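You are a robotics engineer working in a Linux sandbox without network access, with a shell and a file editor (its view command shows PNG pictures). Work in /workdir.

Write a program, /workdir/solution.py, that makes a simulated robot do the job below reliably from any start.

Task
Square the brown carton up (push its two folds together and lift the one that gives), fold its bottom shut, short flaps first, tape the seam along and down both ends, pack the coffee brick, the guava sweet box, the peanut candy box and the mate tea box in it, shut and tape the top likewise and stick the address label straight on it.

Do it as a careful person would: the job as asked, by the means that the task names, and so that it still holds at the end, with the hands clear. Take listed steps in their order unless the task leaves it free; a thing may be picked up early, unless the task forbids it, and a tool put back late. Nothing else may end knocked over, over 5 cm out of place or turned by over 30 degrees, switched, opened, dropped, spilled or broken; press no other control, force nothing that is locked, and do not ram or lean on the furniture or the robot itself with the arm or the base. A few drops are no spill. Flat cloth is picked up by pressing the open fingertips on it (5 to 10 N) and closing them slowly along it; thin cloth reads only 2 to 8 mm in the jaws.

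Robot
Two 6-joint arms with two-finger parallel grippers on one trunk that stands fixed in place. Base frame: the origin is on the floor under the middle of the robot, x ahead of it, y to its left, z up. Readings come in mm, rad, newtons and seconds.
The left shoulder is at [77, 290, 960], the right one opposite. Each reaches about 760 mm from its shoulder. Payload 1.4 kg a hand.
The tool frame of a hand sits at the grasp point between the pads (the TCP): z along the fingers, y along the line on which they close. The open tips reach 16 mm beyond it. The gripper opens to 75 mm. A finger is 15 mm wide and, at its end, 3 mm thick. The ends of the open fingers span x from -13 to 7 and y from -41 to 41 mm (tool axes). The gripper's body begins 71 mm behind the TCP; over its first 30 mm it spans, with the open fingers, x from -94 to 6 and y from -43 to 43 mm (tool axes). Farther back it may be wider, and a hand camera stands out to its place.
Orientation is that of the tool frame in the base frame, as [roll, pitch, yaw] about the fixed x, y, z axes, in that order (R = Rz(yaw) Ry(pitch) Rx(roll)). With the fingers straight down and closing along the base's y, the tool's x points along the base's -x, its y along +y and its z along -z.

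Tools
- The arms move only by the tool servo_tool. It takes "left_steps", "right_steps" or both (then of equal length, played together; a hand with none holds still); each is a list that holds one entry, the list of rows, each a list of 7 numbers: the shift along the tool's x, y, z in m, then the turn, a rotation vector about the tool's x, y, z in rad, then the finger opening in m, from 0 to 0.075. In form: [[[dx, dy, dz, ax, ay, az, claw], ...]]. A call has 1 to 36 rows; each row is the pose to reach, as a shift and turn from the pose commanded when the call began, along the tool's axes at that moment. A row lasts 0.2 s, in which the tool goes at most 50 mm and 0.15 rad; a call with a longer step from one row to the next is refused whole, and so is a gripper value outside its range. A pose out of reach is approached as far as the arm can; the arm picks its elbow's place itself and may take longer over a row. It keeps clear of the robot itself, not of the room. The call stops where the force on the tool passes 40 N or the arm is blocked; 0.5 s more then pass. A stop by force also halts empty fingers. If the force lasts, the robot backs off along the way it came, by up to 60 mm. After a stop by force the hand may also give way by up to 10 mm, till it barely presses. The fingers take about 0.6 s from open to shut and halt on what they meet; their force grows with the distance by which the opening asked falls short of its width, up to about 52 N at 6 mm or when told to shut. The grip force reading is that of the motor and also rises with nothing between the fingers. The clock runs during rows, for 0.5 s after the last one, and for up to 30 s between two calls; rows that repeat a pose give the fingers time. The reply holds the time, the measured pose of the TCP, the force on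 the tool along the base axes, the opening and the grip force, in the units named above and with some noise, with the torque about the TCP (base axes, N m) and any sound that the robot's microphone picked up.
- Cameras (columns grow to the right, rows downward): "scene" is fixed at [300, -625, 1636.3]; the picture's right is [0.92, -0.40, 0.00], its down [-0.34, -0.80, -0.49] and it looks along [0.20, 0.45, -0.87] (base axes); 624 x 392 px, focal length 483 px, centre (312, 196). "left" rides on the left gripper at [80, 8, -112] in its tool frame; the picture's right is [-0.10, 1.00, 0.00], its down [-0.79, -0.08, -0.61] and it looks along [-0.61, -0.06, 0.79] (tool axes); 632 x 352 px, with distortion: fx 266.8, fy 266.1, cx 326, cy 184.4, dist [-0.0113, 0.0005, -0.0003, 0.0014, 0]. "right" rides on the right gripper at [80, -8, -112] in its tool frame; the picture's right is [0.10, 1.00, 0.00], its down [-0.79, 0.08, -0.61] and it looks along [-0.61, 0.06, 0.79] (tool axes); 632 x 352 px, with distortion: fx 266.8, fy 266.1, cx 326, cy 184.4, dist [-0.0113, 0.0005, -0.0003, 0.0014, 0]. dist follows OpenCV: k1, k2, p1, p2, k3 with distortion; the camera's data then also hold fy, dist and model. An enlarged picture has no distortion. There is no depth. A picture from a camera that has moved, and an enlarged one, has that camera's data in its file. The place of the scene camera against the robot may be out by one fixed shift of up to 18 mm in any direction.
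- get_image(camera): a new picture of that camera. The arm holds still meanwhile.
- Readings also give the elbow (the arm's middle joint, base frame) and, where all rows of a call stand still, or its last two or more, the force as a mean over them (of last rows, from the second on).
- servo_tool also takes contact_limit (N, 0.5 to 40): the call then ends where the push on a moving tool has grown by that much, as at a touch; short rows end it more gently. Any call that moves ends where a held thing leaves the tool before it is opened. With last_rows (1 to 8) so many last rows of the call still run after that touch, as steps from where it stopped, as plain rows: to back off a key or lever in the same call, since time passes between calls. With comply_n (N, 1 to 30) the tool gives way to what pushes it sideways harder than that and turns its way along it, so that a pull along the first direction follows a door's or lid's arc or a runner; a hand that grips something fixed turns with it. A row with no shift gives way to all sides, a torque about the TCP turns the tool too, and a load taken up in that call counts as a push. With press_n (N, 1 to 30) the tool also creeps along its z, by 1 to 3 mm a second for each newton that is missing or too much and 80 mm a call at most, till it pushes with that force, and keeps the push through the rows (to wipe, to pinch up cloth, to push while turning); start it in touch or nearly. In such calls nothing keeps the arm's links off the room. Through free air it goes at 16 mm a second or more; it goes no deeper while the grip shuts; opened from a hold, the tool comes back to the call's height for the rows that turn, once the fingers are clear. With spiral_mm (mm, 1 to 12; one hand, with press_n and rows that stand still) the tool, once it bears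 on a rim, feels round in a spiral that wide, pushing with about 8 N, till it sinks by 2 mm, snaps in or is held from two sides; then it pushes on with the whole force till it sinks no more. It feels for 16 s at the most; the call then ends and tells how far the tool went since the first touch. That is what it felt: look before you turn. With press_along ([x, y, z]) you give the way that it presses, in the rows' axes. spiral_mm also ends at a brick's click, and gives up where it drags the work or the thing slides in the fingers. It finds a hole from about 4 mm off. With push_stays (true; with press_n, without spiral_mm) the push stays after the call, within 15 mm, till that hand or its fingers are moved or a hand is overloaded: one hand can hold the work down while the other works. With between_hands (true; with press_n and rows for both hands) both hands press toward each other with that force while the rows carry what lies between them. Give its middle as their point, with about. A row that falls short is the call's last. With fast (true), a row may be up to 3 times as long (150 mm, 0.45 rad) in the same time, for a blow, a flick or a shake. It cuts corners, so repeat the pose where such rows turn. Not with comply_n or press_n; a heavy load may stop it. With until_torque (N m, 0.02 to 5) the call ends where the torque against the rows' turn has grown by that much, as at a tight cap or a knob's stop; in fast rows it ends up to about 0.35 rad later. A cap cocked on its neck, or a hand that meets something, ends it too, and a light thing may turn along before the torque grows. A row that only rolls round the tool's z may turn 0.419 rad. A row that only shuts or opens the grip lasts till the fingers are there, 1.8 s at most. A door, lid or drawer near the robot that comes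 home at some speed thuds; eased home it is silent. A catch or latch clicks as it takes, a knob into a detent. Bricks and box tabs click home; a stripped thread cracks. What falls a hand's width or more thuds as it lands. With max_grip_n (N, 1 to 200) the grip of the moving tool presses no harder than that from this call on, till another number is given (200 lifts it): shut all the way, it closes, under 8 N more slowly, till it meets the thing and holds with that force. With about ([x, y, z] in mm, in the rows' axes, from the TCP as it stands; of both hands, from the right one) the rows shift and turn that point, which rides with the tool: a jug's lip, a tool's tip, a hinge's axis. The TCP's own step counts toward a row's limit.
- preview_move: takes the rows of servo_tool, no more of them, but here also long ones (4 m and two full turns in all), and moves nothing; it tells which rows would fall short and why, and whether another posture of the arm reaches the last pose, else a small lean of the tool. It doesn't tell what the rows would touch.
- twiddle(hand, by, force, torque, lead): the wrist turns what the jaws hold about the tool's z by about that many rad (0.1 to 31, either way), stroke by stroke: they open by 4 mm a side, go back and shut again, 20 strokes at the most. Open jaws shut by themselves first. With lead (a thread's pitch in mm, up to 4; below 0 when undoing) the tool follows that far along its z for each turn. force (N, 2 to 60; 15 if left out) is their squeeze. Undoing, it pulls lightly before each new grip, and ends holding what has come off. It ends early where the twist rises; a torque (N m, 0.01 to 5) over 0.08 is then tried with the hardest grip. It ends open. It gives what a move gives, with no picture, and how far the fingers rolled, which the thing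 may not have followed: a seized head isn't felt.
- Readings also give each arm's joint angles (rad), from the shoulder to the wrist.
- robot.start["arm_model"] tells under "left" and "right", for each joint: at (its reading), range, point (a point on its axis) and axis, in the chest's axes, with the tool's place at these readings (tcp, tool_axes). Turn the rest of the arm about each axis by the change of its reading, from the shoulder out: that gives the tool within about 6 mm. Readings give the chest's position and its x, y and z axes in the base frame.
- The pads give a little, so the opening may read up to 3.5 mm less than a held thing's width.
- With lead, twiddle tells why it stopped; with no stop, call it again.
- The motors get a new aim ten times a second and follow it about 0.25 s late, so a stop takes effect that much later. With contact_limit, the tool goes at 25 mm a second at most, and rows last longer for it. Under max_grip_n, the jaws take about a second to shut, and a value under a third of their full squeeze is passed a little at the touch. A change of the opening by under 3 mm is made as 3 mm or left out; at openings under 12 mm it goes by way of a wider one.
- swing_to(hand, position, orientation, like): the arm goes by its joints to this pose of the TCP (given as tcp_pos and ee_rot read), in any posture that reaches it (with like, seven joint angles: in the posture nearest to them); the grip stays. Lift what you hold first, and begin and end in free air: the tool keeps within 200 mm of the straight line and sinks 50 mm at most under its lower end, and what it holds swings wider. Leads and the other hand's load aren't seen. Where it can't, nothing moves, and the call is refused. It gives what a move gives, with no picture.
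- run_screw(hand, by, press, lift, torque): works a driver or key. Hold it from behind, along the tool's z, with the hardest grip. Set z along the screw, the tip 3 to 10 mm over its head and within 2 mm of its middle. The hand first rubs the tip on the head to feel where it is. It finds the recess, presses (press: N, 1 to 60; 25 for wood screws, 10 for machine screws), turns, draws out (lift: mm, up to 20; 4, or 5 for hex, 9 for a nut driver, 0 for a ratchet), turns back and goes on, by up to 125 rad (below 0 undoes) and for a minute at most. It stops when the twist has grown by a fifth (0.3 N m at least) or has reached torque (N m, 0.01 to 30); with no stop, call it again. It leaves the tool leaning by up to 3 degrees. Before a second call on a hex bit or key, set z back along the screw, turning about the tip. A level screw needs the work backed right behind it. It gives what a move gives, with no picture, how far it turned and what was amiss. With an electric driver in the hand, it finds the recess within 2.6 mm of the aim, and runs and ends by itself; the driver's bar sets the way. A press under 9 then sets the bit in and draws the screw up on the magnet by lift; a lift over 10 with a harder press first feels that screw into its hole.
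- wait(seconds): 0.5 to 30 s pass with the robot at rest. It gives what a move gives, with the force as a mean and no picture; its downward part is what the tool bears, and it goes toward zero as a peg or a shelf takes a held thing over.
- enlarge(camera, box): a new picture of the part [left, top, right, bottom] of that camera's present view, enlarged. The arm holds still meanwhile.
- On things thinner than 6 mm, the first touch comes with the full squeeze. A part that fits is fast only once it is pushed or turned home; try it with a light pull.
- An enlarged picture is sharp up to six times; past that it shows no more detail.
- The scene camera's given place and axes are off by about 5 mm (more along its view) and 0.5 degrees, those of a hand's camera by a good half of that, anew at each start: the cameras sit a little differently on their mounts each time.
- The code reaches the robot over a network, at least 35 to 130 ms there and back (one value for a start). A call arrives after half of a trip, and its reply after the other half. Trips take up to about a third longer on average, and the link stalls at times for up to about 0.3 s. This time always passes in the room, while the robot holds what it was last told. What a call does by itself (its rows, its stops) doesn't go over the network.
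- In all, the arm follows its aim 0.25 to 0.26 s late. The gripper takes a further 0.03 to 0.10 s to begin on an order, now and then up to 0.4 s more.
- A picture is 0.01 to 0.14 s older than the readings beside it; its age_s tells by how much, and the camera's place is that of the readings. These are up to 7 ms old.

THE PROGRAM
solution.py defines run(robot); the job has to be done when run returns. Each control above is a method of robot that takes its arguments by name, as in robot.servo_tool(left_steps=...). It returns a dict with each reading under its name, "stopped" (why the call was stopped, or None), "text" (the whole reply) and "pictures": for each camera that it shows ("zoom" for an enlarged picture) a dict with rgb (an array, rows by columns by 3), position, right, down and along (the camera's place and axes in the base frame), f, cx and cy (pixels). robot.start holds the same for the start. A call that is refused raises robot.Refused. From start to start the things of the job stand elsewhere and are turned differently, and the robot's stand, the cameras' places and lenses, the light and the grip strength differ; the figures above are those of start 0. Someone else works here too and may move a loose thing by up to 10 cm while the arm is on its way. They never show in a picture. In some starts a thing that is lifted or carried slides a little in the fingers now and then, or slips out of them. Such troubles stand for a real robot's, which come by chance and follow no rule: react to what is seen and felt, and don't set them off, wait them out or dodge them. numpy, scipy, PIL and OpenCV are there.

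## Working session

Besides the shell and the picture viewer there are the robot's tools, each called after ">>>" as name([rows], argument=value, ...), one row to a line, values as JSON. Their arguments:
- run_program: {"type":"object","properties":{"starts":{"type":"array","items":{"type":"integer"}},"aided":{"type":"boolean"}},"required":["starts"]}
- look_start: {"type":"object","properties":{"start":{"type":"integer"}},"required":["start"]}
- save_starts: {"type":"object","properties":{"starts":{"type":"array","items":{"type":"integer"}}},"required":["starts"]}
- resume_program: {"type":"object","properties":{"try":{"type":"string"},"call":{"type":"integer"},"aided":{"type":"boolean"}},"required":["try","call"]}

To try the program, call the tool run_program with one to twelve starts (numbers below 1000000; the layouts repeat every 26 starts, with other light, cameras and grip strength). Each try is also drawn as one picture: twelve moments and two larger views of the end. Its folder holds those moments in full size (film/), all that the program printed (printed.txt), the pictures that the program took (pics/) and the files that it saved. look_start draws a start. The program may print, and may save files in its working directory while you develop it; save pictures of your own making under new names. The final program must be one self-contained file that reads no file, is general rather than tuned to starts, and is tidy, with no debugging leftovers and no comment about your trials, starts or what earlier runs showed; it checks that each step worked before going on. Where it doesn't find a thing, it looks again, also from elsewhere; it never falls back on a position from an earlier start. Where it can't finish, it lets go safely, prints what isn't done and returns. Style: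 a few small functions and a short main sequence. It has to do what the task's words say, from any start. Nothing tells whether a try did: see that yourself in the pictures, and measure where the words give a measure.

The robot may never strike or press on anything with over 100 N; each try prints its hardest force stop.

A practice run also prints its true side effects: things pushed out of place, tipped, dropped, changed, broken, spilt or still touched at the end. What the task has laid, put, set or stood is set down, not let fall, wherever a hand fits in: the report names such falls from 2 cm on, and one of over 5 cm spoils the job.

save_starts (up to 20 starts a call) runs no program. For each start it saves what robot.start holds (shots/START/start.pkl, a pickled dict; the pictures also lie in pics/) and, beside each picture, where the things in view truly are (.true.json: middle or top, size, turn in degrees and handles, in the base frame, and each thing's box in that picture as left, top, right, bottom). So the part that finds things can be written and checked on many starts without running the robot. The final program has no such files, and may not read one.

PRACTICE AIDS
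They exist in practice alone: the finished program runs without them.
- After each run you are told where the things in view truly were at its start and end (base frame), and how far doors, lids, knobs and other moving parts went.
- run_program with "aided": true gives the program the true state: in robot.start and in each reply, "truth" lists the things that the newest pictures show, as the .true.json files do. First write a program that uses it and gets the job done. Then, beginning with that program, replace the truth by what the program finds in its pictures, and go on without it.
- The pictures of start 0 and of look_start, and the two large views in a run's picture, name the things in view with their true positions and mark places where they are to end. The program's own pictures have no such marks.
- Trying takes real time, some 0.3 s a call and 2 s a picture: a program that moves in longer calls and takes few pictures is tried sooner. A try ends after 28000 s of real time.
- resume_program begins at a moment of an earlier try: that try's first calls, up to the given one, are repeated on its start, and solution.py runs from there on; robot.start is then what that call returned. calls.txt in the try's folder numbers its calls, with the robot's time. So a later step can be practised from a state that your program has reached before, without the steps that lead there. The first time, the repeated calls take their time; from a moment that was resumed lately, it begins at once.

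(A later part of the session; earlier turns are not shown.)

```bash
    job.travel("right", job.watching("right", carton, -20))
    pinch(job, "left", tools[:2])
    job.hold("left", carton)
    job.go("left", tools[2:], speed=100, spin=30)
    job.shift("left", -15 * Z, speed=40)
    job.let_go("left")
    job.grip("left", 25)
    job.go("left", job.raised("left", job.goal["left"], 50), speed=70)
    carton.frame = carton.placed(*end)


def crease(job, wall):
    """Folds a short flap halfway by a pinch. So creased, it keeps the walls square."""
    carton, obstacles = job.carton, job.obstacles(*SIDE, job.carton)
    others = cKDTree(skin([part for part in carton.parts()[0:3] + carton.parts()[6:9]], 6))
    first = carton.angles[wall]

    def way(how, angles=(0, 0.5, 1)):
        return [carton.flap(wall, first + share * (52 - first)) @ edge_grip(*how[1:]) for share in angles]

    def ease(how):
        least = job.ease(how[0], way(how), obstacles, 5)
        return min(least, gap(job.body(how[0], way(how)[-1], 5), others) * 1.5) if least > 3 else least

    how = best(list(product(("right", "left"), (-25, 25, -10, 10), (15, -15, 30, -30), (1, -1))), ease, 10)
    hand, tools = how[0], way(how, np.linspace(0, 1, 6))
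    job.travel(other(hand), job.watching(other(hand), carton, -20))
    pinch(job, hand, [job.raised(hand, tools[0], 48), tools[0]])
    job.go(hand, tools[1:] + tools[4:1:-1], speed=60, spin=30)
    job.grip(hand, 20)
    job.go(hand, job.raised(hand, tools[2] @ pose(-15 * Z), 40), speed=80)
    carton.angles[wall] = rest_angle(52)


def other(hand):
    return "left" if hand == "right" else "right"


def fold_short_flaps(job, most):
    """Pushes both short flaps in at once, so that the light carton stays in its place."""
    carton = job.carton

    def tool(hand, angle, off=7):
        toward = np.interp(angle, (20, 85), (10, 6) if hand == "left" else (165, 178)) + carton.yaw()
        spot = at(carton.flap(hand, angle), (0, -off, np.interp(angle, (60, 100), (52, 46))))
        return tip_at(spot, aim(toward, np.interp(angle, (20, 90, 140), (45, 40, 34))))

    first = min(carton.angles[hand] for hand in SIDE)
    for hand in ("right", "left"):
        job.travel(hand, job.raised(hand, tool(hand, first, 26), 50), 0)
    job.move({hand: tool(hand, first, 22) for hand in SIDE})
    job.move({hand: [tool(hand, angle) for angle in np.linspace(first + 5, most, 12)] for hand in SIDE}, speed=60, hold=1)
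    job.move({hand: [tool(hand, angle) for angle in np.linspace(most, 70, 5)] + [job.raised(hand, tool(hand, 70), 75)] for hand in SIDE}, speed=80)
    carton.angles.update(left=rest_angle(most - 8), right=rest_angle(most - 8))


def by_its_end(carton, wall, angle, out=0):
    """The left hand's pinch on the left end of a long flap."""
    k = 1 if wall == "far" else -1
    return carton.flap(wall, angle) @ edge_grip(k * (86 + out), -k * 75, -k, 56 + out / 4)


def fold_long_flap(job, wall, then_to=None):
    """Rolls a long flap in by its end, while the right hand keeps the short ones down till it covers them."""
    carton = job.carton
    first = carton.angles[wall]
    palm = carton.frame @ tip_at((-44, -18 if wall == "far" else 18, 49), aim(180, 45, 180), (-5, 0, 16))
    most = max(angle for angle in range(60, 97, 3) if angle == 60 or job.room("left", by_its_end(carton, wall, angle)) > 1.5)
    pinch(job, "left", [by_its_end(carton, wall, first, 45), by_its_end(carton, wall, first)], 36)
    if min(carton.angles["left"], carton.angles["right"]) < 80:
        job.travel("right", pose(95 * Z) @ palm, 0)
        job.go("right", palm, speed=60)
        job.go("left", [by_its_end(carton, wall, angle) for angle in np.linspace(first, 40, 5)], spin=30)
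        job.go("right", [pose(100 * Z) @ palm, job.raised("right", pose(140 * carton.frame[:3, 0]) @ palm, 70)], speed=90)
        first = 40
    job.go("left", [by_its_end(carton, wall, angle) for angle in (*np.linspace(first, most, 7), *np.linspace(most, 42, 4))], spin=30)
    carton.angles.update({wall: 40, "left": 87, "right": 87})
    if then_to is not None:
        slide(job, wall, 42, then_to)
    job.grip("left", 25)
    job.go("left", by_its_end(carton, wall, 42, 45))


def slide(job, wall, angle, place):
    """Slides the carton to a place by the flap that the left hand holds."""
    carton = job.carton
    grip, start = inv(carton.frame) @ by_its_end(carton, wall, angle), carton.frame
    job.go("left", [blend(start, place, share) @ grip for share in (0.25, 0.5, 0.75, 1)], speed=60, spin=25)
    carton.frame = place


def reposition(job, yaw):
    """Sees to it that the standing carton is at its station."""
    carton, place = job.carton, job.carton.placed(*station(job, yaw))

    def act():
        angle = carton.angles["near"]
        pinch(job, "left", [by_its_end(carton, "near", angle, 45), by_its_end(carton, "near", angle)], 36)
        slide(job, "near", angle, place)
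        job.grip("left", 25)
        job.go("left", by_its_end(carton, "near", angle, 45))

    persist(job, carton, lambda: near_to(carton.frame, place, 18, 7), act)


def set_upright(job):
    persist(job, job.carton, lambda: stands(job.carton), lambda: stand_up(job))


def fold_flaps(job):
    """Folds the short flaps, then the long ones, which stay ajar till they are held for the tape."""
    carton, angles, empty = job.carton, job.carton.angles, job.carton.other_end < 45
    for wall in ("right", "left") if empty else ():
        persist(job, carton, lambda: angles[wall] > 13, lambda: crease(job, wall))
    reposition(job, FOLD_YAW)
    persist(job, carton, lambda: min(angles["left"], angles["right"]) > 52, lambda: fold_short_flaps(job, 142 if empty else 130))
    reposition(job, FOLD_YAW)
    persist(job, carton, lambda: angles["far"] > 29, lambda: fold_long_flap(job, "far"))
    place = carton.placed(*station(job, TAPE_YAW))
    persist(job, carton, lambda: angles["near"] > 29, lambda: fold_long_flap(job, "near", place))
    reposition(job, TAPE_YAW)


def end_pushes(axis, pitch, push=0.0, off=0.0, share=1.0):
    """Both hands at the carton's end walls: the left turns it with open fingertips, the right is the pivot."""
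    hows = {"left": (55 + pitch, 10, 0), "right": vec(60, 68, 205) + share * vec(-15, -23, -25)}
    tools = {}
    for hand, (swung, slant, roll) in hows.items():
        s = SIDE[hand]
        turn = rot(X, swung) @ rot(Y, s * slant) @ axes(s * X, -Z) @ rot(Z, roll)
        tools[hand] = loaded(hand, axis @ tip_at(-s * (103.5 + off) * X, turn), s * push * axis[:3, 0])
    return tools


def together(rows):
    return {hand: [row[hand] for row in rows] for hand in SIDE}


def tip_over(job):
    """Lays the carton on its side, its taped end away from the robot."""
    carton, (x, y, yaw) = job.carton, station(job, FOLD_YAW + 3)

    def axis(frame):
        return flat(*at(frame, (0, -15, 1.5)), heading(frame[:3, 0]))

    def on_the_way(pitch, up):
        return axis(carton.placed(x - 10 - 0.6 * pitch, y, yaw, pitch, up))

    start = axis(carton.frame)
    for hand, tool in end_pushes(start, 0, off=24, share=0).items():
        job.travel(hand, tool @ pose(-10 * Z), 60 if hand == "left" else 0)
    job.move(end_pushes(start, 0, off=18, share=0))
    job.move(end_pushes(start, 0, 13, share=0), speed=30)
    job.move(together([end_pushes(blend(start, on_the_way(0, 0), share), 0, 13, share=share) for share in (0.25, 0.5, 0.75, 1)]), speed=80, spin=30)
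    job.move(together([end_pushes(on_the_way(pitch, 16), pitch, 13) for pitch in range(0, -91, -10)]), speed=70, spin=30)
    job.move(together([end_pushes(on_the_way(-90, -2), -90, 13), end_pushes(on_the_way(-90, 0), -90, off=25)]), speed=40)
    job.move(end_pushes(on_the_way(-90, 60), -90, off=30))
    carton.angles.update(dict.fromkeys(WALLS, 0.0), corner=90.0)
    carton.other_end = 90.0
    carton.frame = carton.placed(x + 44, y, yaw, 90)


def turn_over(job):
    persist(job, job.carton, lambda: job.carton.other_end > 45, lambda: tip_over(job))
    set_upright(job)
E
cat > src/l_tape.py <<'E'
# ---------------------------------------------------------------- taping

def seam(carton):
    """The frame in the middle of the shut end; the tape is drawn along its x."""
    return carton.frame @ flat(0, 0, 54, 180)


def hold_shut(job):
    """The left hand gathers both long flaps between its open fingers, and presses them down."""
    tool = seam(job.carton) @ tip_at((30, 0, 0), aim(180, 55))
    job.travel("left", pose(80 * Z) @ tool, 75)
    job.settle("left")
    job.go("left", pose(40 * Z) @ tool, speed=40)
    job.go("left", pose(15 * Z) @ tool, 55, speed=30)
    job.go("left", loaded("left", pose(2 * Z) @ tool, -14 * Z), speed=30)
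    job.carton.angles.update(near=90.0, far=90.0)


def hold_aside(job):
    """The left hand makes way for the gun, and goes on pressing beside the seam."""
    line = seam(job.carton)
    tool = line @ tip_at((10, -56, 2), aim(138, 65, -90))
    job.go("left", pose(25 * Z + 20 * line[:3, 0]) @ job.read("left"), speed=80)
    job.go("left", pose(25 * Z) @ tool, 0)
    job.go("left", loaded("left", tool, -15 * Z), speed=40)


def draw_tape(job):
    """Rolls the tape up the right end, along the seam and down the left end. Gives the rips heard on each."""
    line, rips = seam(job.carton), []
    roller = at(job.held["right"][1], ROLLER)

    def gun(x, z, lean, push=(0, 0, 0)):
        frame = line @ pose((x, 0, z), rot(Y, -lean) @ axes(Y, -Z)) @ pose(-ROLLER)
        return loaded("right", job.carrying("right", frame), line[:3, :3] @ push, roller)

    def hover(*where):
        job.go("right", gun(*where), speed=60, spin=30)
        job.settle("right", roller)

    def roll(push, *places):
        job.go("right", [gun(*place, push) for place in places], speed=30, spin=25)

    def count():
        rips.append(job.heard.count("rip"))
        job.heard.clear()

    job.travel("right", gun(-165, 10, 12))
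    hover(-135, -53, 12)
    job.heard.clear()
    roll(5 * X, (-116, -53, 12), (-116, -25, 12), (-116, 2, 12))
    count()
    job.go("right", gun(-122, 25, 5), speed=50)
    hover(-93, 25, 0)
    roll(-8 * Z, (-93, 12.5, 0), (-25, 12.5, 0))
    hold_aside(job)
    roll(-7 * Z, (10, 12.5, -7), (45, 12.5, -16), (75, 12.5, -26), (97, 12.5, -35))
    count()
    job.go("right", [gun(100, 30, -40), gun(132, 30, -52)], speed=60)
    hover(130, -8, -52)
    roll(-6 * X, (116, -8, -52), (116, -32, -52), (116, -56, -52))
    count()
    job.go("right", [gun(146, -58, -50), gun(150, 45, -40)], speed=60)
    job.go("left", job.raised("left", job.read("left") @ pose(-40 * Z), 30))
    return rips


def tape(job):
    carton, gun, rips = job.carton, job.gun, np.zeros(3)

    def shut():
        return min(carton.angles["near"], carton.angles["far"]) > 82

    def act():
        nonlocal rips
        hold_shut(job)
        job.look(carton, ["right"])
        if not shut():
            raise Missed("the long flaps didn't shut")
        park = gun.frame
        take(job, "right", gun, REVERSED, 60, 21)
        job.shift("right", 60 * Z, speed=100)
        rips += draw_tape(job)
        job.travel("left", job.watching("left", carton), 75)
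        put_down(job, "right", park, 60)

    persist(job, carton, lambda: shut() and all(rips >= (2, 9, 2)), act)
E
cat > src/m_pack.py <<'E'
# ---------------------------------------------------------------- packing

PITCH = 12  # of the hand in the carton, which lifts its camera over the flap
SLOTS = ((1, 40, 12), (-1, 40, 12), (1, -24, 0), (-1, -24, 0))  # the end, the way across, and the hand's lean


def box_grip(good, end, pitch, lean):
    """Fingers on a box's long sides, the camera over one end."""
    return flat(0, 0, GOODS[good.name][2], 90 - 90 * end) @ tip_at((-8, 0, -16), rot(X, lean) @ aim(180, -pitch))


def grip_for(job, hand, good, frames, obstacles):
    """The most upright grip with which a hand has room at a box in these frames; None if there is none."""
    wanted = PITCH if hand == "right" else 0
    hows = product((1, -1), (12, 4, -4) if hand == "right" else (0, 12, -12, -24, -36), (0, 7, -7, 14, -14))
    for how in sorted(hows, key=lambda how: abs(how[1] - wanted) + abs(how[2])):
        tools = [frame @ box_grip(good, *how) for frame in frames]
        if job.ease(hand, tools + [pose(40 * Z) @ tool for tool in tools], obstacles, 65) > 4:
            return how


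def take_box(job, hand, good, how):
    width = GOODS[good.name][1]
    take(job, hand, good, box_grip(good, *how), 72, width - 1, squeeze=12)
    good.frame = job.read(hand) @ inv(box_grip(good, how[0], how[1], 0))
    job.hold(hand, good)
    job.shift(hand, 55 * Z, speed=100)


def free_places(job, good):
    """Places for a box on the tray's floor or on the table, those nearest to the right shoulder first."""
    tray = job.things["tray"]
    others, outline = job.obstacles(*SIDE, good, tray), good.shape()[0][0] + 0.0
    spots = sorted(product(range(300, 481, 20), range(-120, 141, 20)), key=lambda spot: norm(spot - shoulder("right")[:2]))
    for (x, y), yaw in product(spots, (135, 90, 0)):
        corners = np.abs(at(inv(tray.frame) @ flat(x, y, TABLE, yaw), outline))[:, :2] - (100, 85)
        on_tray, beside = corners.max() < -8, corners.min(0).max() > 14 and x > tray.frame[0, 3] - 50
        place = flat(x, y, TABLE + 4 * on_tray, yaw)
        if (on_tray or beside) and gap(skin(good.parts(place)), others) > 18:
            yield place


def bring_near(job, good):
    """The left hand sets a box where the right one can take it. Tells whether there was such a place."""
    obstacles = job.obstacles(*SIDE, good, job.things["tray"])
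    for place in free_places(job, good):
        if grip_for(job, "right", good, [place], obstacles):
            for turned in (place, place @ flat(0, 0, 0, 180)):
                if how := grip_for(job, "left", good, [good.frame, turned], obstacles):
                    job.travel("right", parked("right"))
                    take_box(job, "left", good, how)
                    put_down(job, "left", turned, GOODS[good.name][1] + 16, above=55)
                    job.look(good, ["left"])
                    return True
    return False


def put_in(job, good, how, slot):
    end, across, lean = slot
    carton, (_, width, height) = job.carton, GOODS[good.name]
    job.travel("left", parked("left"))
    take_box(job, "right", good, how)
    spot = vec(44 * end, across, -47)
    tool = carton.frame @ pose(spot, rot(X, lean)) @ pose(-spot) @ pose(spot) @ box_grip(good, end, PITCH, 0)
    tool = pose((TABLE + 9 - min(part[..., 2].min() for part in good.parts(tool @ job.held["right"][1]))) * Z) @ tool
    inward = -carton.frame[:3, :3] @ (spot * (0.5, 0.5, 0))
    way = [job.raised("right", pose(inward) @ tool, 195), pose(90 * Z + inward / 2) @ tool, pose(45 * Z) @ tool]
    job.travel("right", way[0])
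    job.go("right", way[1:], speed=100)
    job.settle("right")
    job.go("right", tool, contact_limit=10)
    if job.read("right")[2, 3] > tool[2, 3] + 12:
        raise Missed(f"the {good.name} came down on something")
    job.let_go("right")
    job.grip("right", width + 9)
    job.go("right", way[::-1], speed=100)
    good.frame = carton.frame @ pose(spot)


def inside(carton, good):
    return all(np.abs(at(inv(carton.frame), good.middle())) < (85, 62, 35))


def pack(job):
    """Packs the goods in the order asked; one that no hand can get at waits till the others have made room."""
    goods, carton = [job.things[name] for name in GOODS], job.carton
    for _ in range(16):
        waiting = [good for good in goods if not inside(carton, good)]
        if not waiting:
            return
        for good in waiting:
            try:
                if how := grip_for(job, "right", good, [good.frame], job.obstacles(*SIDE, good, job.things["tray"])):
                    put_in(job, good, how, SLOTS[len(goods) - len(waiting)])
                    job.look(carton, ["right"])
                    job.look(good, ["right"])
                elif not bring_near(job, good):
                    continue
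            except Missed as miss:
                print(f"Once more: {miss}.")
                withdraw(job)
                job.look(good)
            break
    raise Trouble("not all of the goods are in the carton")
E
cat > src/n_label.py <<'E'
# ---------------------------------------------------------------- the label

LABEL_GRIP = tip_at((-33, 0, 0), aim(0, 68, -90))


def label_place(carton):
    """On the near long flap, lengthwise."""
    return carton.frame @ flat(0, -34, 54, 0)


def dab(job, place, x):
    tool = tip_at(at(place, (x, 0, 0)), aim(10, -12))
    job.go("right", [pose(max(0, 15 - job.read("right")[2, 3] + tool[2, 3]) * Z) @ job.read("right"), pose(12 * Z) @ tool], speed=70)
    job.go("right", loaded("right", tool, -7 * Z), speed=30)


def stick_label(job):
    label, place = job.label, label_place(job.carton)
    along = label.frame[:3, 0]
    take(job, "left", label, LABEL_GRIP, 36, 0, way_in=-45 * (label.frame @ LABEL_GRIP)[:3, 2])
    job.shift("left", 30 * Z - 60 * along, speed=40)
    tool = job.carrying("left", pose(5 * Z) @ place)
    job.travel("left", pose(60 * Z) @ tool)
    job.go("left", pose(25 * Z) @ tool, speed=50)
    job.settle("left")
    job.go("left", tool, speed=40)
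    job.travel("right", tip_at(at(place, (32, 0, 60)), aim(10, -12)), 30)
    dab(job, place, 32)
    job.let_go("left")
    job.grip("left", 16)
    job.go("left", pose(5 * Z - 30 * place[:3, 0]) @ tool, speed=30)
    job.go("left", pose(60 * Z - 70 * place[:3, 0]) @ tool)
    for x in (10, -15, -38):
        dab(job, place, x)
    job.shift("right", 70 * Z)
    label.frame = place


def label_carton(job):
    persist(job, job.label, lambda: near_to(job.label.frame, label_place(job.carton), 25, 10), lambda: stick_label(job))
E
cat > src/z_main.py <<'E'
# ---------------------------------------------------------------- the job

def get_ready(job):
    views = survey(job)
    calibrate(job, views)
    job.overview = views[0]
    find_things(job, views)


def shut_bottom(job):
    set_upright(job)
    fold_flaps(job)


def put_gun_back(job):
    move_gun(job, job.gun_home)


STEPS = (("find the things", get_ready), ("square the carton up", square_up), ("fold its bottom shut", shut_bottom),
         ("tape its bottom", tape), ("turn it over", turn_over), ("pack the goods", pack), ("fold its top shut", fold_flaps),
         ("tape its top", tape), ("stick the label on", label_carton), ("put the tape gun back", put_gun_back))


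def run(robot):
    job = Job(robot)
    for number, (_, step) in enumerate(STEPS):
        try:
            step(job)
        except Trouble as trouble:
            print(f"Stopped, as {trouble}. Not done:", ", ".join(words for words, _ in STEPS[number:]))
            withdraw(job)
            break
    for hand in SIDE:
        job.travel(hand, parked(hand), 75)
E
cat > dev/shim.py <<'E'
"""Development harness round job.Job: log, truth in place of vision, checkpoints, saved looks, dry checks."""
import copy,hashlib,io,os,pickle,re,sys,time,traceback
os.environ.setdefault('OPENBLAS_NUM_THREADS','1')
import job
from job import *
from PIL import Image
cv2.setNumThreads(1)
np.set_printoptions(precision=1,suppress=True,linewidth=190)
DRY=[]; OPT=dict(truth=True,cache=True,keep=True); G=[None]
def log(*a):
    with open('log.txt','a') as f: print(*a,file=f)
job.print=lambda *a:(log('PRINT',*a),print(*a))
def I(v): return '('+','.join('%d'%round(x) for x in np.ravel(v))+')'
def corners(xs,ys,zs): return np.array([(x,y,z) for x in xs for y in ys for z in zs],float)
NAMES={'tape gun':'red tape gun','tray':'pantry tray','feeder':'label feeder','label':'address label'}
def true_state(thing,T):
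    """frame (and angles) of a thing by the truth; None if it isn't listed"""
    if thing.name=='carton':
        if 'brown carton' not in T: return None
        c=T['brown carton']; t=c['tilt']; w=T['right wall']['now'] if 'right wall' in T else thing.angles['corner']; flip=thing.other_end>45
        now=lambda k,d:T[k]['now'] if k in T else d
        up=T['front bottom flap']['pivot'][2]>c['centre'][2] if 'front bottom flap' in T else not flip
        pitch=90-(t if up else -t)+(180 if flip else 0)
        R=rot(Z,c['yaw'])@rot(X,pitch); r=np.radians(w); k=-1 if flip else 1
        A=dict(zip(WALLS,('back','right','front','left') if flip else ('front','right','back','left')))
        A={a:now(b+(' top flap' if flip else ' bottom flap'),thing.angles[a]) for a,b in A.items()}; A['corner']=180-w if flip else w
        return pose(vec(*c['centre'])+R@vec(75*np.cos(r),k*(1.75+75*np.sin(r)),0),R),A
    t=T.get(NAMES.get(thing.name,thing.name))
    if t is None: return None
    yaw=t['yaw']+(90 if thing.name in('label','feeder') else 0)
    if thing.name=='label' and t['centre'][2]>830 and thing.frame is not None: yaw=thing.yaw()+wrap(yaw-thing.yaw(),180)
    return flat(*t['centre'][:2],t['centre'][2]-t['size'][2]/2,yaw),None
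def tell(thing,st=None):
    f,A=st or (thing.frame,getattr(thing,'angles',None))
    return f'{thing.name.split()[0]} {I(f[:3,3])} y{heading(f[:3,0]):.0f} t{np.degrees(np.arccos(np.clip(f[2,2],-1,1))):.0f}'+(' '+' '.join(f'{k[0]}{v:.0f}' for k,v in A.items()) if A else '')
def pack_view(v):
    v=copy.copy(v); v.rgb=cv2.imencode('.png',v.rgb)[1]; v.free=cv2.imencode('.png',v.free)[1]; return v
def unpack_view(v):
    v=copy.copy(v); v.rgb=cv2.imdecode(v.rgb,-1); v.free=cv2.imdecode(v.free,-1); return v
real_fit,real_find=job.fit,job.find_things
def dev_fit(thing,views,others,*a,**k):
    g=G[0]
    if DRY: return True
    T={k:t for k,t in g.truth.items() if t['n']>=g.n-len(views)+1}; st=true_state(thing,T); g.k+=1; prior=tell(thing)
    if OPT['keep']: pickle.dump(dict(thing=thing,others=others,views=[pack_view(v) for v in views],true=st,truth=T,where=g.where(3),n=g.n,args=(a,k),hands={h:(g.read(h),g.width(h)) for h in SIDE}),open(f'look{g.k:03d}.pkl','wb'))
    if OPT['truth']:
        ok=st is not None
        if ok:
            thing.frame=st[0]
            if st[1]: thing.angles.update(st[1])
        log(f'[{g.n} t={g.now["time_s"]:.0f}] L{g.k}',g.where(2),tell(thing) if ok else 'NOT SEEN','| was',prior.split(' y')[0].split()[-1])
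    else:
        t=time.time(); ok=real_fit(thing,views,others,*a,**k)
        log(f'[{g.n} t={g.now["time_s"]:.0f}] L{g.k}',g.where(2),tell(thing) if ok else 'NOT SEEN',*(['| true',tell(thing,st).split(' ',1)[1]] if st else []),'%.0fs'%(time.time()-t))
    return ok
job.fit=dev_fit
class Dev(job.Job):
    def __init__(s,robot,ck=None):
        s.n=0; s.k=0; s.truth={}; s.mem={}; G[0]=s
        if ck: s.__dict__.update(pickle.load(open(ck,'rb'))); s.robot=robot
        else: super().__init__(robot)
        s.take(robot.start)
    def take(s,r):
        for t in r.get('truth',[]) or []: s.truth[t['name'].replace('brown carton ','')]=dict(t,n=s.n)
    def call(s,name,**a):
        r=super().call(name,**a); s.n+=1; s.take(r)
        for line in r['text'].split('\n'):
            if name not in('get_image','enlarge') and line and not re.match(r"(stops so far|heard: (rip|snap)|time_s|left_|right_|chest|(left|right) joints allow)",line): log('  #',s.n,s.where(),line[:170])
        return r
    def play(s,ways,jaws=None,hold=0,**o):
        for h,w in ways.items():
            m=[s.room(h,T) for T in w]
            if min(m)<(OPT.get('room',3) if DRY else -0.5):
                q=s.motors_for(h,w[int(np.argmin(m))]); log('!! reach',s.where(),h,'%.0f'%min(m),'joint',1+np.minimum(q-LOWEST,HIGHEST-q).argmin(),'row',int(np.argmin(m)),'/',len(m))
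        if DRY: s.near(ways,jaws or {})
        return super().play(ways,jaws,hold,**o)
    def where(s,k=2): return '>'.join(f.name+(f':{f.lineno}' if i==k-1 else '') for i,f in enumerate([f for f in traceback.extract_stack() if f.filename.endswith('job.py') and f.name not in ('play','move','go','shift','grip','swing','settle','persist','call','glance','look','travel','<lambda>','run','act','roll','hover')][-k:]))
    def near(s,ways,jaws):
        n=len(next(iter(ways.values()))); W={h:ways.get(h,[s.goal[h]]*n) for h in SIDE}; J={h:jaws.get(h,s.jaw[h]) for h in SIDE}; out=[]
        rows=sorted(set([*range(n-1,-1,-2)])); B={h:[s.body(h,W[h][i],J[h]) for i in (rows if h in ways else [0])] for h in SIDE}
        if len(ways)==2: d=min(gap(a,cKDTree(b)) for a,b in zip(*B.values()))
        else: d=gap(np.vstack(B[next(iter(ways))]),cKDTree(B[other(next(iter(ways)))][0]))
        if d<8: out.append(f'hands {d:.0f}')
        loads=[t for t,_ in s.held.values()]; moving='travel' in [f.name for f in traceback.extract_stack()]
        for h in ways:
            P=np.vstack(B[h])
            if moving and P[:,2].min()<TABLE+5: out.append(f'{h} table {P[:,2].min()-TABLE:.0f}')
            for k,c in [(t.name,skin(t.parts(),7)) for t in s.things.values() if t not in loads and t.frame is not None and (moving or t is not s.carton)]+[('stand',STAND),('card',s.clutter)]:
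                if len(c) and (d:=gap(P,cKDTree(c)))<5.5 and not (not moving and k in (*GOODS,'tape gun','label','tray') and re.search('take|put_|stick|dab',s.where(3))): out.append(f'{h} {k} {d:.0f}')
        if out: log('!! near',s.where(),'(travel)'*moving,*out)
    def save(s,name):
        if DRY: return
        pickle.dump({k:v for k,v in s.__dict__.items() if k!='robot'},open(f'ck_{name}.pkl','wb')); log(f'CK {name} call {s.n}')
    def st(s,tag='',hands=SIDE):
        t=f'[{s.n}] {tag}'
        for h in hands:
            r=s.read(h); c=s.goal[h]; t+=f' |{h[0]} {I(at(r,TIP))} e{I(at(r,TIP)-at(c,TIP))} F{I(s.force(h))} w{s.width(h):.0f}'
        log(t)
def aided_ready(g):
    """survey and calibration (cached by start), things by the truth"""
    key='/workdir/cal/K'+hashlib.md5(str([g.robot.start[h+'_tcp_pos'] for h in SIDE]).encode()+g.robot.start['pictures']['scene']['rgb'][:4].tobytes()*0).hexdigest()[:8]+'.pkl'
    if DRY:
        for h in SIDE: g.swing(h,parked(h))
        g.overview=View(g.robot.start['pictures']['scene'],'scene')
    elif OPT['cache'] and os.path.exists(key):
        for h in SIDE: g.anchor(h); g.swing(h,parked(h))
        d=pickle.load(open(key,'rb')); g.truth=d.pop('truth'); g.__dict__.update(d)
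        for h in SIDE: g.goal[h]=g.tool_at(h,g.aimed[h])
    else:
        V=survey(g); x,n=calibrate(g,V); g.overview=V[0]; log('cal',x[:6],x[15:21],int(n.sum()))
        pickle.dump({k:getattr(g,k) for k in('zero','base','mount','overview','truth','clutter')},open(key,'wb'))
        pickle.dump(dict(views=[pack_view(v) for v in V],truth=g.truth,clutter=g.clutter),open('survey.pkl','wb'))
    for t in g.things.values():
        st=true_state(t,g.truth); t.frame=st[0]
    if not len(g.clutter): g.clutter=skin([block((0,60),(-260,200),(740,1000))],25)+vec(g.label.frame[0,3]+180,-200,0)
def runner(robot,steps=None,ck=None,main=None):
    g=Dev(robot,ck); t=time.time()
    try:
        for i in steps if steps is not None else ():
            if DRY: log('>>',i)
            (aided_ready if i==0 and OPT['truth'] else STEPS[i][1])(g); g.save(str(i))
        if main: main(g)
    except Exception: log(traceback.format_exc()[-700:])
    log('real %.0f s, sim %.0f s, %d calls'%(time.time()-t,g.now['time_s'],g.n))
E
cat > tools/dry.py <<'E'
"""Dry run of the job on a robot that does just what it is told: dry.py STEPS(e.g. 0-9) START..."""
import sys,os,pickle,json
sys.path.insert(0,'/workdir/dev')
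import shim
from shim import *
class Refused(Exception): pass
def layout(n):
    T={}
    for c in ('scene','left','right'):
        for t in json.load(open(f'/workdir/shots/{n%26}/pics/000_{c}.true.json'))['things']: T[t['name']]=t
    p=f'/workdir/cal/layout{n%26}.pkl'
    if os.path.exists(p): return {('brown carton '+k if 'wall' in k or 'flap' in k else k):t for k,t in pickle.load(open(p,'rb')).items()}
    mk=lambda name,c,yaw,h:T.setdefault(name,dict(name=name,centre=[c[0],c[1],740+h/2],yaw=yaw,tilt=0,size=[0,0,h]))
    L=T['address label']; mk('label feeder',vec(*L['centre'])+rot(Z,L['yaw']+90)@X*33,L['yaw'],75)
    mk('pantry tray',np.mean([T[k]['centre'] for k in GOODS],0),T['coffee brick']['yaw']-2,12)
    c=mk('brown carton',{5:(410,-250),7:(372,-215)}.get(n%26,(0,0)),{5:-90,7:-103}.get(n%26),4); R=vec(*c['centre'])+rot(Z,c['yaw'])@X*250
    mk('red tape gun',(L['centre'][0]-90,min(R[1],-330)-120) if n%26!=18 else (480,-600),0,58)
    return T
class Mock:
    Refused=Refused
    def __init__(s,n):
        s.start=pickle.load(open(f'/workdir/shots/{n%26}/start.pkl','rb')); s.start['truth']=[dict(t,name=k) for k,t in layout(n).items()]; s.t=0
        s.cmd={h:pose(s.start[h+'_tcp_pos'],Rotation.from_euler('xyz',s.start[h+'_ee_rot']).as_matrix()) for h in SIDE}; s.w={h:75 for h in SIDE}
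    def reply(s):
        r=dict(stopped=None,text='',time_s=s.t,pictures={},heard='rip, '*9)
        for h in SIDE: r.update({h+'_tcp_pos':s.cmd[h][:3,3],h+'_ee_rot':Rotation.from_matrix(s.cmd[h][:3,:3]).as_euler('xyz'),h+'_wrist_force':[0,0,0],h+'_grip_width':s.w[h]})
        return r
    def servo_tool(s,**a):
        for h in SIDE:
            if h+'_steps' in a:
                rows=np.array(a[h+'_steps'][0]); assert len(rows)<=36
                P=[np.eye(4)]+[pose(r[:3]*1000,spun(r[3:6])) for r in rows]
                for p,q in zip(P,P[1:]): d=inv(p)@q; assert norm(d[:3,3])<=50 and norm(rotvec(d))<=.15,'step'
                assert 0<=rows[:,6].min() and rows[:,6].max()<=.075
                s.cmd[h]=s.cmd[h]@P[-1]
                if rows[-1][6]>0 or s.w[h]>50.5 or not G[0].held.get(h): s.w[h]=rows[-1][6]*1000
                if 'max_grip_n' in a:
                    f=sys._getframe()
                    while f and f.f_code.co_name not in('take','pinch'): f=f.f_back
                    s.w[h]=f.f_locals.get('width',3) if f else 0
        s.t+=len(rows)*.2+.6
        return s.reply()
    def wait(s,seconds): s.t+=seconds; return s.reply()
def quiet(s,*a,**k): s.mem['pics']=s.mem.get('pics',0)+1
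if __name__=='__main__':
    shim.DRY.append(1); Dev.photo=quiet; job.FRICTION=job.FRICTION*0; job.STIFFNESS=job.STIFFNESS*(1e4 if os.environ.get('SOFT') is None else 1)
    a,b=map(int,sys.argv[1].split('-'))
    for n in sys.argv[2:]:
        d=f'/tmp/dry{n}'; os.makedirs(d,exist_ok=True); os.chdir(d); open('log.txt','w').close()
        def end(g): log('pics',g.mem.get('pics'))
        runner(Mock(int(n)),range(a,b+1),main=end)
        L=open('log.txt').read().split('\n'); out=[]
        for l in L:
            if l and not l.startswith('>>') and l not in out: out.append(l)
        print('==',n,*[l[:170] for l in out],sep='\n  ',flush=True)
E
python3 tools/build.py && time python3 tools/dry.py 0-9 9
```

```text
==
  9
  !! near open_up>meet_folds:908 (travel) left feeder 3 left label 1 left coffee brick 2
  !! reach open_up>meet_folds:909 right 2 joint 4 row 19 / 20
  !! reach open_up>meet_folds:914 right 3 joint 4 row 0 / 5
  !! near open_up>meet_folds:914  left tray 1 left feeder 1 left label 1 left coffee brick 1
  !! near open_up>meet_folds:914  left tray 0 left feeder 1 left label 2 left coffee brick 1
  !! near open_up>meet_folds:916  left tray 0 left feeder 2 left label 3 left coffee brick 1
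  !! near square_up>open_up:935  left tray 0 left feeder 2 left label 3 left coffee brick 1
  !! near set_upright>stand_up:1011  left tray 5 left coffee brick 2 left peanut candy box 2
  !! near shut_bottom>set_upright:1114 (travel) right carton 4
  !! near turn_over>tip_over:1158 (travel) left carton 0 left stand 2
  !! near turn_over>tip_over:1159  left stand 2
  !! near turn_over>tip_over:1160  left stand 1
  !! near turn_over>tip_over:1161  left stand 1
  !! near turn_over>tip_over:1162  left coffee brick 5
  !! near turn_over>tip_over:1163  left coffee brick 3 left guava sweet box 1
  !! reach put_in>take_box:1290 right 2 joint 3 row 2 / 3
  !! near fold_flaps (travel) right carton 5
  !! reach fold_flaps>fold_long_flap:1083 left 3 joint 4 row 12 / 23
  !! near fold_flaps>fold_long_flap:1083  left label 1
  !! near tape>draw_tape:1235  right mate tea box 5
  !! near label_carton>stick_label:1390  left feeder 3
  !! reach label_carton>stick_label:1396 right -4 joint 4 row 17 / 18
  !! reach stick_label>dab:1382 right -2 joint 4 row 0 / 6
  !! near stick_label>dab:1382  hands 6
  !! near stick_label>dab:1383  hands 1
  !! reach label_carton>stick_label:1404 right 1 joint 4 row 2 / 3
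  !! reach label_carton left 2 joint 6 row 2 / 3
  !! reach label_carton left 2 joint 6 row 0 / 1
  !! reach label_carton right 2 joint 4 row 0 / 18
  pics 96
  real 62 s, sim 808 s, 398 calls
real	1m2.689s
user	1m2.171s
sys	0m0.150s
```

```bash
cd /workdir; ls; wc -l src/*.py dev/shim.py tools/*.py; cat src/a_geometry.py src/b_arm.py src/c_view.py
```

```text
cal
ck
dev
pics
runs
shots
solution.py
src
start0
tools
view
   123 src/a_geometry.py
    82 src/b_arm.py
    31 src/c_view.py
   156 src/d_rig.py
   143 src/e_calibrate.py
    73 src/f_things.py
     8 src/g_find.py
   126 src/h_job.py
    69 src/i_handle.py
   126 src/j_square.py
   215 src/k_flaps.py
    87 src/l_tape.py
   104 src/m_pack.py
    40 src/n_label.py
    34 src/z_main.py
   124 dev/shim.py
    26 tools/anchor.py
    76 tools/ba.py
     5 tools/build.py
    22 tools/calchk.py
    26 tools/caltest.py
    26 tools/camerr.py
    55 tools/dry.py
    21 tools/fitk.py
    15 tools/grid.py
     6 tools/items.py
    46 tools/jm.py
    44 tools/jm2.py
    13 tools/lay.py
    15 tools/mont.py
    18 tools/ortho.py
    18 tools/rect.py
    12 tools/s_flip.py
    31 tools/s_flip2.py
    29 tools/s_flip3.py
    14 tools/s_flip4.py
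    16 tools/s_flip5.py
    16 tools/s_pack.py
    20 tools/s_pinch.py
    46 tools/s_survey.py
    22 tools/s_tape.py
    16 tools/s_tape2.py
    20 tools/s_tape3.py
    19 tools/s_turn.py
     6 tools/s_up.py
  2240 total
from functools import lru_cache
from itertools import product

import cv2
import numpy as np
from scipy.linalg import block_diag
from scipy.sparse import coo_matrix
from scipy.sparse.csgraph import connected_components
from scipy.spatial import cKDTree
from scipy.spatial.transform import Rotation

# ---------------------------------------------------------------- geometry (mm, degrees; joints in rad)

X, Y, Z = np.eye(3)
DOWN = np.diag([-1.0, 1, -1])
TIP = np.array([0.0, 0, 16])
TABLE = 740.0


class Trouble(Exception):
    """A step that could not be done."""


def vec(*values):
    return np.array(values, float)


def norm(v):
    return np.linalg.norm(v, axis=-1)


def unit(v):
    return np.asarray(v, float) / np.maximum(norm(v), 1e-12)[..., None]


def spun(vector):
    return cv2.Rodrigues(np.array(vector, float))[0]


def rot(axis, degrees):
    return spun(unit(axis) * np.radians(degrees))


def rotvec(turn):
    return Rotation.from_matrix(turn[:3, :3]).as_rotvec()


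def pose(place=(0, 0, 0), turn=None):
    frame = np.eye(4)
    frame[:3, 3] = place
    if turn is not None:
        frame[:3, :3] = turn[:3, :3]
    return frame


def flat(x, y, z, yaw):
    return pose((x, y, z), rot(Z, yaw))


def inv(frame):
    return pose(-frame[:3, :3].T @ frame[:3, 3], frame[:3, :3].T)


def at(frame, points):
    return np.asarray(points, float) @ frame[:3, :3].T + frame[:3, 3]


def heading(v):
    return np.degrees(np.arctan2(v[1], v[0]))


def wrap(degrees, period=360):
    return (degrees + period / 2) % period - period / 2


def axes(z, x):
    """The turn whose z axis is z and whose x axis lies nearest to x."""
    y = unit(np.cross(z, x))
    return np.column_stack([np.cross(y, unit(z)), y, unit(z)])


def blend(a, b, share):
    return pose(a[:3, 3] + share * (b[:3, 3] - a[:3, 3]), a[:3, :3] @ spun(share * rotvec(inv(a) @ b)))


def apart(a, b):
    """The distance and the angle between two frames."""
    return norm(a[:3, 3] - b[:3, 3]), np.degrees(norm(rotvec(inv(a) @ b)))


def aim(toward, tilt=0.0, roll=0.0):
    """Fingers down, then tilted so that they point toward a heading, and rolled about themselves."""
    return rot(Z, toward) @ rot(Y, -tilt) @ DOWN @ rot(Z, roll)


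def tip_at(place, turn, tip=TIP):
    return pose(np.asarray(place, float) - turn[:3, :3] @ tip, turn)


def prism(outline, zs):
    """A convex solid, as two rings of corners."""
    return np.array([[(x, y, z) for x, y in outline] for z in zs], float)


def block(xs, ys, zs):
    return prism([(xs[0], ys[0]), (xs[1], ys[0]), (xs[1], ys[1]), (xs[0], ys[1])], zs)


def drum(x, y, radius, zs):
    return prism([(x + radius * np.cos(a), y + radius * np.sin(a)) for a in np.arange(20) * np.pi / 10], zs)


def skin(solids, step=10):
    """Points all over the faces of solids."""
    points = []
    for low, high in solids:
        faces = [(low[i - 1], low[i], high[i - 1], high[i]) for i in range(len(low))]
        faces += [(ring[i], ring[i + 1], ring[-1 - i], ring[-2 - i]) for ring in (low, high) for i in range(len(low) // 2 - 1)]
        for a, b, c, d in faces:
            count = int(max(norm(b - a), norm(d - c)) / step) + 2
            rows = int(max(norm(c - a), norm(d - b)) / step) + 2
            points.append(np.linspace(np.linspace(a, b, count), np.linspace(c, d, count), rows).reshape(-1, 3))
    return np.vstack(points)
# ---------------------------------------------------------------- the arms

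SIDE = {"left": 1.0, "right": -1.0}
LOWEST = vec(-2.57, -1.52, 0.36, -1.52, 0.05, -2.04)
HIGHEST = vec(3.0, 2.04, 3.04, 1.52, 3.09, 2.04)
WRIST = vec(-44, 0, -166.3)
STIFFNESS = vec(330, 300, 300, 15.5, 14, 9.5)  # N m per rad
FRICTION = np.radians([0.05, 0.25, 0.25, 0.9, 0.9, 0.9])  # how far each joint stays behind its aim
GIVE = np.radians([0.06, 0.06, 0.02, 0.45, 0.65, 0.5])  # per N m, beyond what the motors read


def shoulder(hand):
    return vec(60, 300 * SIDE[hand], 960)


def links(hand, joints):
    """The frames of the six joints and of the tool."""
    s, q = SIDE[hand], np.degrees(joints)
    frames = [pose(shoulder(hand), rot(Z, -s * q[0]))]
    for place, turn in (((20, 0, 0), rot(Y, q[1])), ((0, 0, 264), rot(Y, q[2] - 90)),
                        ((245, 0, 60), rot(Y, q[3] - 90)), ((0, 0, -74), rot(X, s * (q[4] - 90))),
                        ((0, 0, 0), rot(Z, s * q[5])), (WRIST, DOWN)):
        frames.append(frames[-1] @ pose(place, turn))
    return frames


def fk(hand, joints):
    return links(hand, joints)[-1]


def ik(hand, tool):
    """The joint angles for a tool pose, elbow up; a pose that is too far gives a stretched arm."""
    s, wrist = SIDE[hand], at(tool, WRIST) - shoulder(hand)
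    turn = rot(Z, -heading(wrist)) @ tool[:3, :3] @ DOWN
    pitch = np.arctan2(turn[0, 2], turn[2, 2])
    out, up = norm(wrist[:2]) - 20 + 74 * np.sin(pitch), wrist[2] + 74 * np.cos(pitch)
    upper, fore = 264, np.hypot(245, 60)
    bend = np.arccos(np.clip((out ** 2 + up ** 2 - upper ** 2 - fore ** 2) / (2 * upper * fore), -1, 1))
    lift = np.arctan2(out, up) - np.arctan2(fore * np.sin(bend), upper + fore * np.cos(bend))
    elbow = bend + np.arctan2(60, 245)
    return vec(-s * np.radians(heading(wrist)), lift, elbow, pitch - lift - elbow + np.pi,
               np.pi / 2 - s * np.arcsin(np.clip(turn[1, 2], -1, 1)), s * np.arctan2(turn[1, 0], turn[1, 1]))


def jacobian(hand, joints, point):
    """How far a point that rides with the tool shifts with each joint."""
    s, frames = SIDE[hand], links(hand, joints)
    return np.column_stack([np.cross(frame[:3, :3] @ axis, point - frame[:3, 3])
                            for frame, axis in zip(frames, (-s * Z, Y, Y, Y, s * X, s * Z))])


def sag(hand, joints):
    """How far the hand's weight bends the joints unseen."""
    return -0.009 * GIVE * jacobian(hand, joints, at(fk(hand, joints), (-30, 0, -100)))[2]


def loaded(hand, tool, force, point=TIP):
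    """The pose to ask for so that the soft arm, with its tool held at a pose, pushes with this force."""
    joints = ik(hand, tool)
    return fk(hand, joints + jacobian(hand, joints, at(tool, point)).T @ force / 1000 / STIFFNESS)


def arm_solids(hand, jaw):
    """The arm's solids, each with the number of the link that carries it."""
    side = 8 * SIDE[hand]
    fingers = [np.vstack([block((back, 6), sorted((k * jaw / 2, k * (jaw / 2 + thick))), (z,))
                          for z, back, thick in ((-58, -72, 21), (16, -5, 3.5))]) for k in (-1, 1)]
    tool = fingers + [block((-94, 6), (-44, 44), (-101, -66)), drum(-44, 0, 36, (-200, -101)),
                      block((6, 92), (side - 14, side + 14), (-128, -102))]
    return [(6, solid) for solid in tool] + [
        (3, block((-38, 38), (-38, 38), (-74, 35))), (3, at(pose((0, 0, -74), rot(Y, 90)), drum(0, 0, 30, (30, 90)))),
        (2, block((-40, 250), (-34, 34), (21, 89))), (1, block((-55, 55), (-55, 55), (0, 300)))]


@lru_cache(maxsize=None)
def arm_skin(hand, jaw):
    return [(link, skin([solid], 10 if link > 2 else 20)) for link, solid in arm_solids(hand, jaw)]


def arm_at(hand, tool, parts):
    frames = links(hand, ik(hand, tool))
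    return [at(frames[link], part) for link, part in parts]
# ---------------------------------------------------------------- pictures

class View:
    """A picture without distortion, with its camera's pose and a mask of what the robot doesn't hide."""

    def __init__(self, picture, camera):
        self.camera = camera
        self.lens = np.array([[picture["f"], 0, picture["cx"] - 0.5],
                              [0, picture.get("fy", picture["f"]), picture["cy"] - 0.5], [0, 0, 1]])
        self.rgb = np.ascontiguousarray(picture["rgb"])
        self.free = np.ones(self.rgb.shape[:2], np.uint8)
        if "dist" in picture:
            self.rgb, self.free = (cv2.undistort(image, self.lens, np.array(picture["dist"], float))
                                   for image in (self.rgb, self.free))
        self.frame = pose(picture["position"], axes(picture["along"], picture["right"]))

    def pixels(self, points):
        seen = at(inv(self.frame), points) @ self.lens.T
        return seen[..., :2] / np.maximum(seen[..., 2:], 1e-3)

    def rays(self, pixels):
        """The directions of pixels, in the camera's axes."""
        return unit(np.insert(np.reshape(pixels, (-1, 2)), 2, 1.0, axis=1) @ np.linalg.inv(self.lens).T)

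    def hide(self, parts):
        for part in (np.vstack(part) for part in parts):
            points = np.concatenate([part + share * (part[:, None] - part) for share in (0, 0.2, 0.5)]).reshape(-1, 3)
            points = points[at(inv(self.frame), points)[:, 2] > 35]
            if len(points):
                cv2.fillConvexPoly(self.free, cv2.convexHull(self.pixels(points).astype(np.int32)), 0)
        self.free = cv2.erode(self.free, np.ones((7, 7), np.uint8))
```

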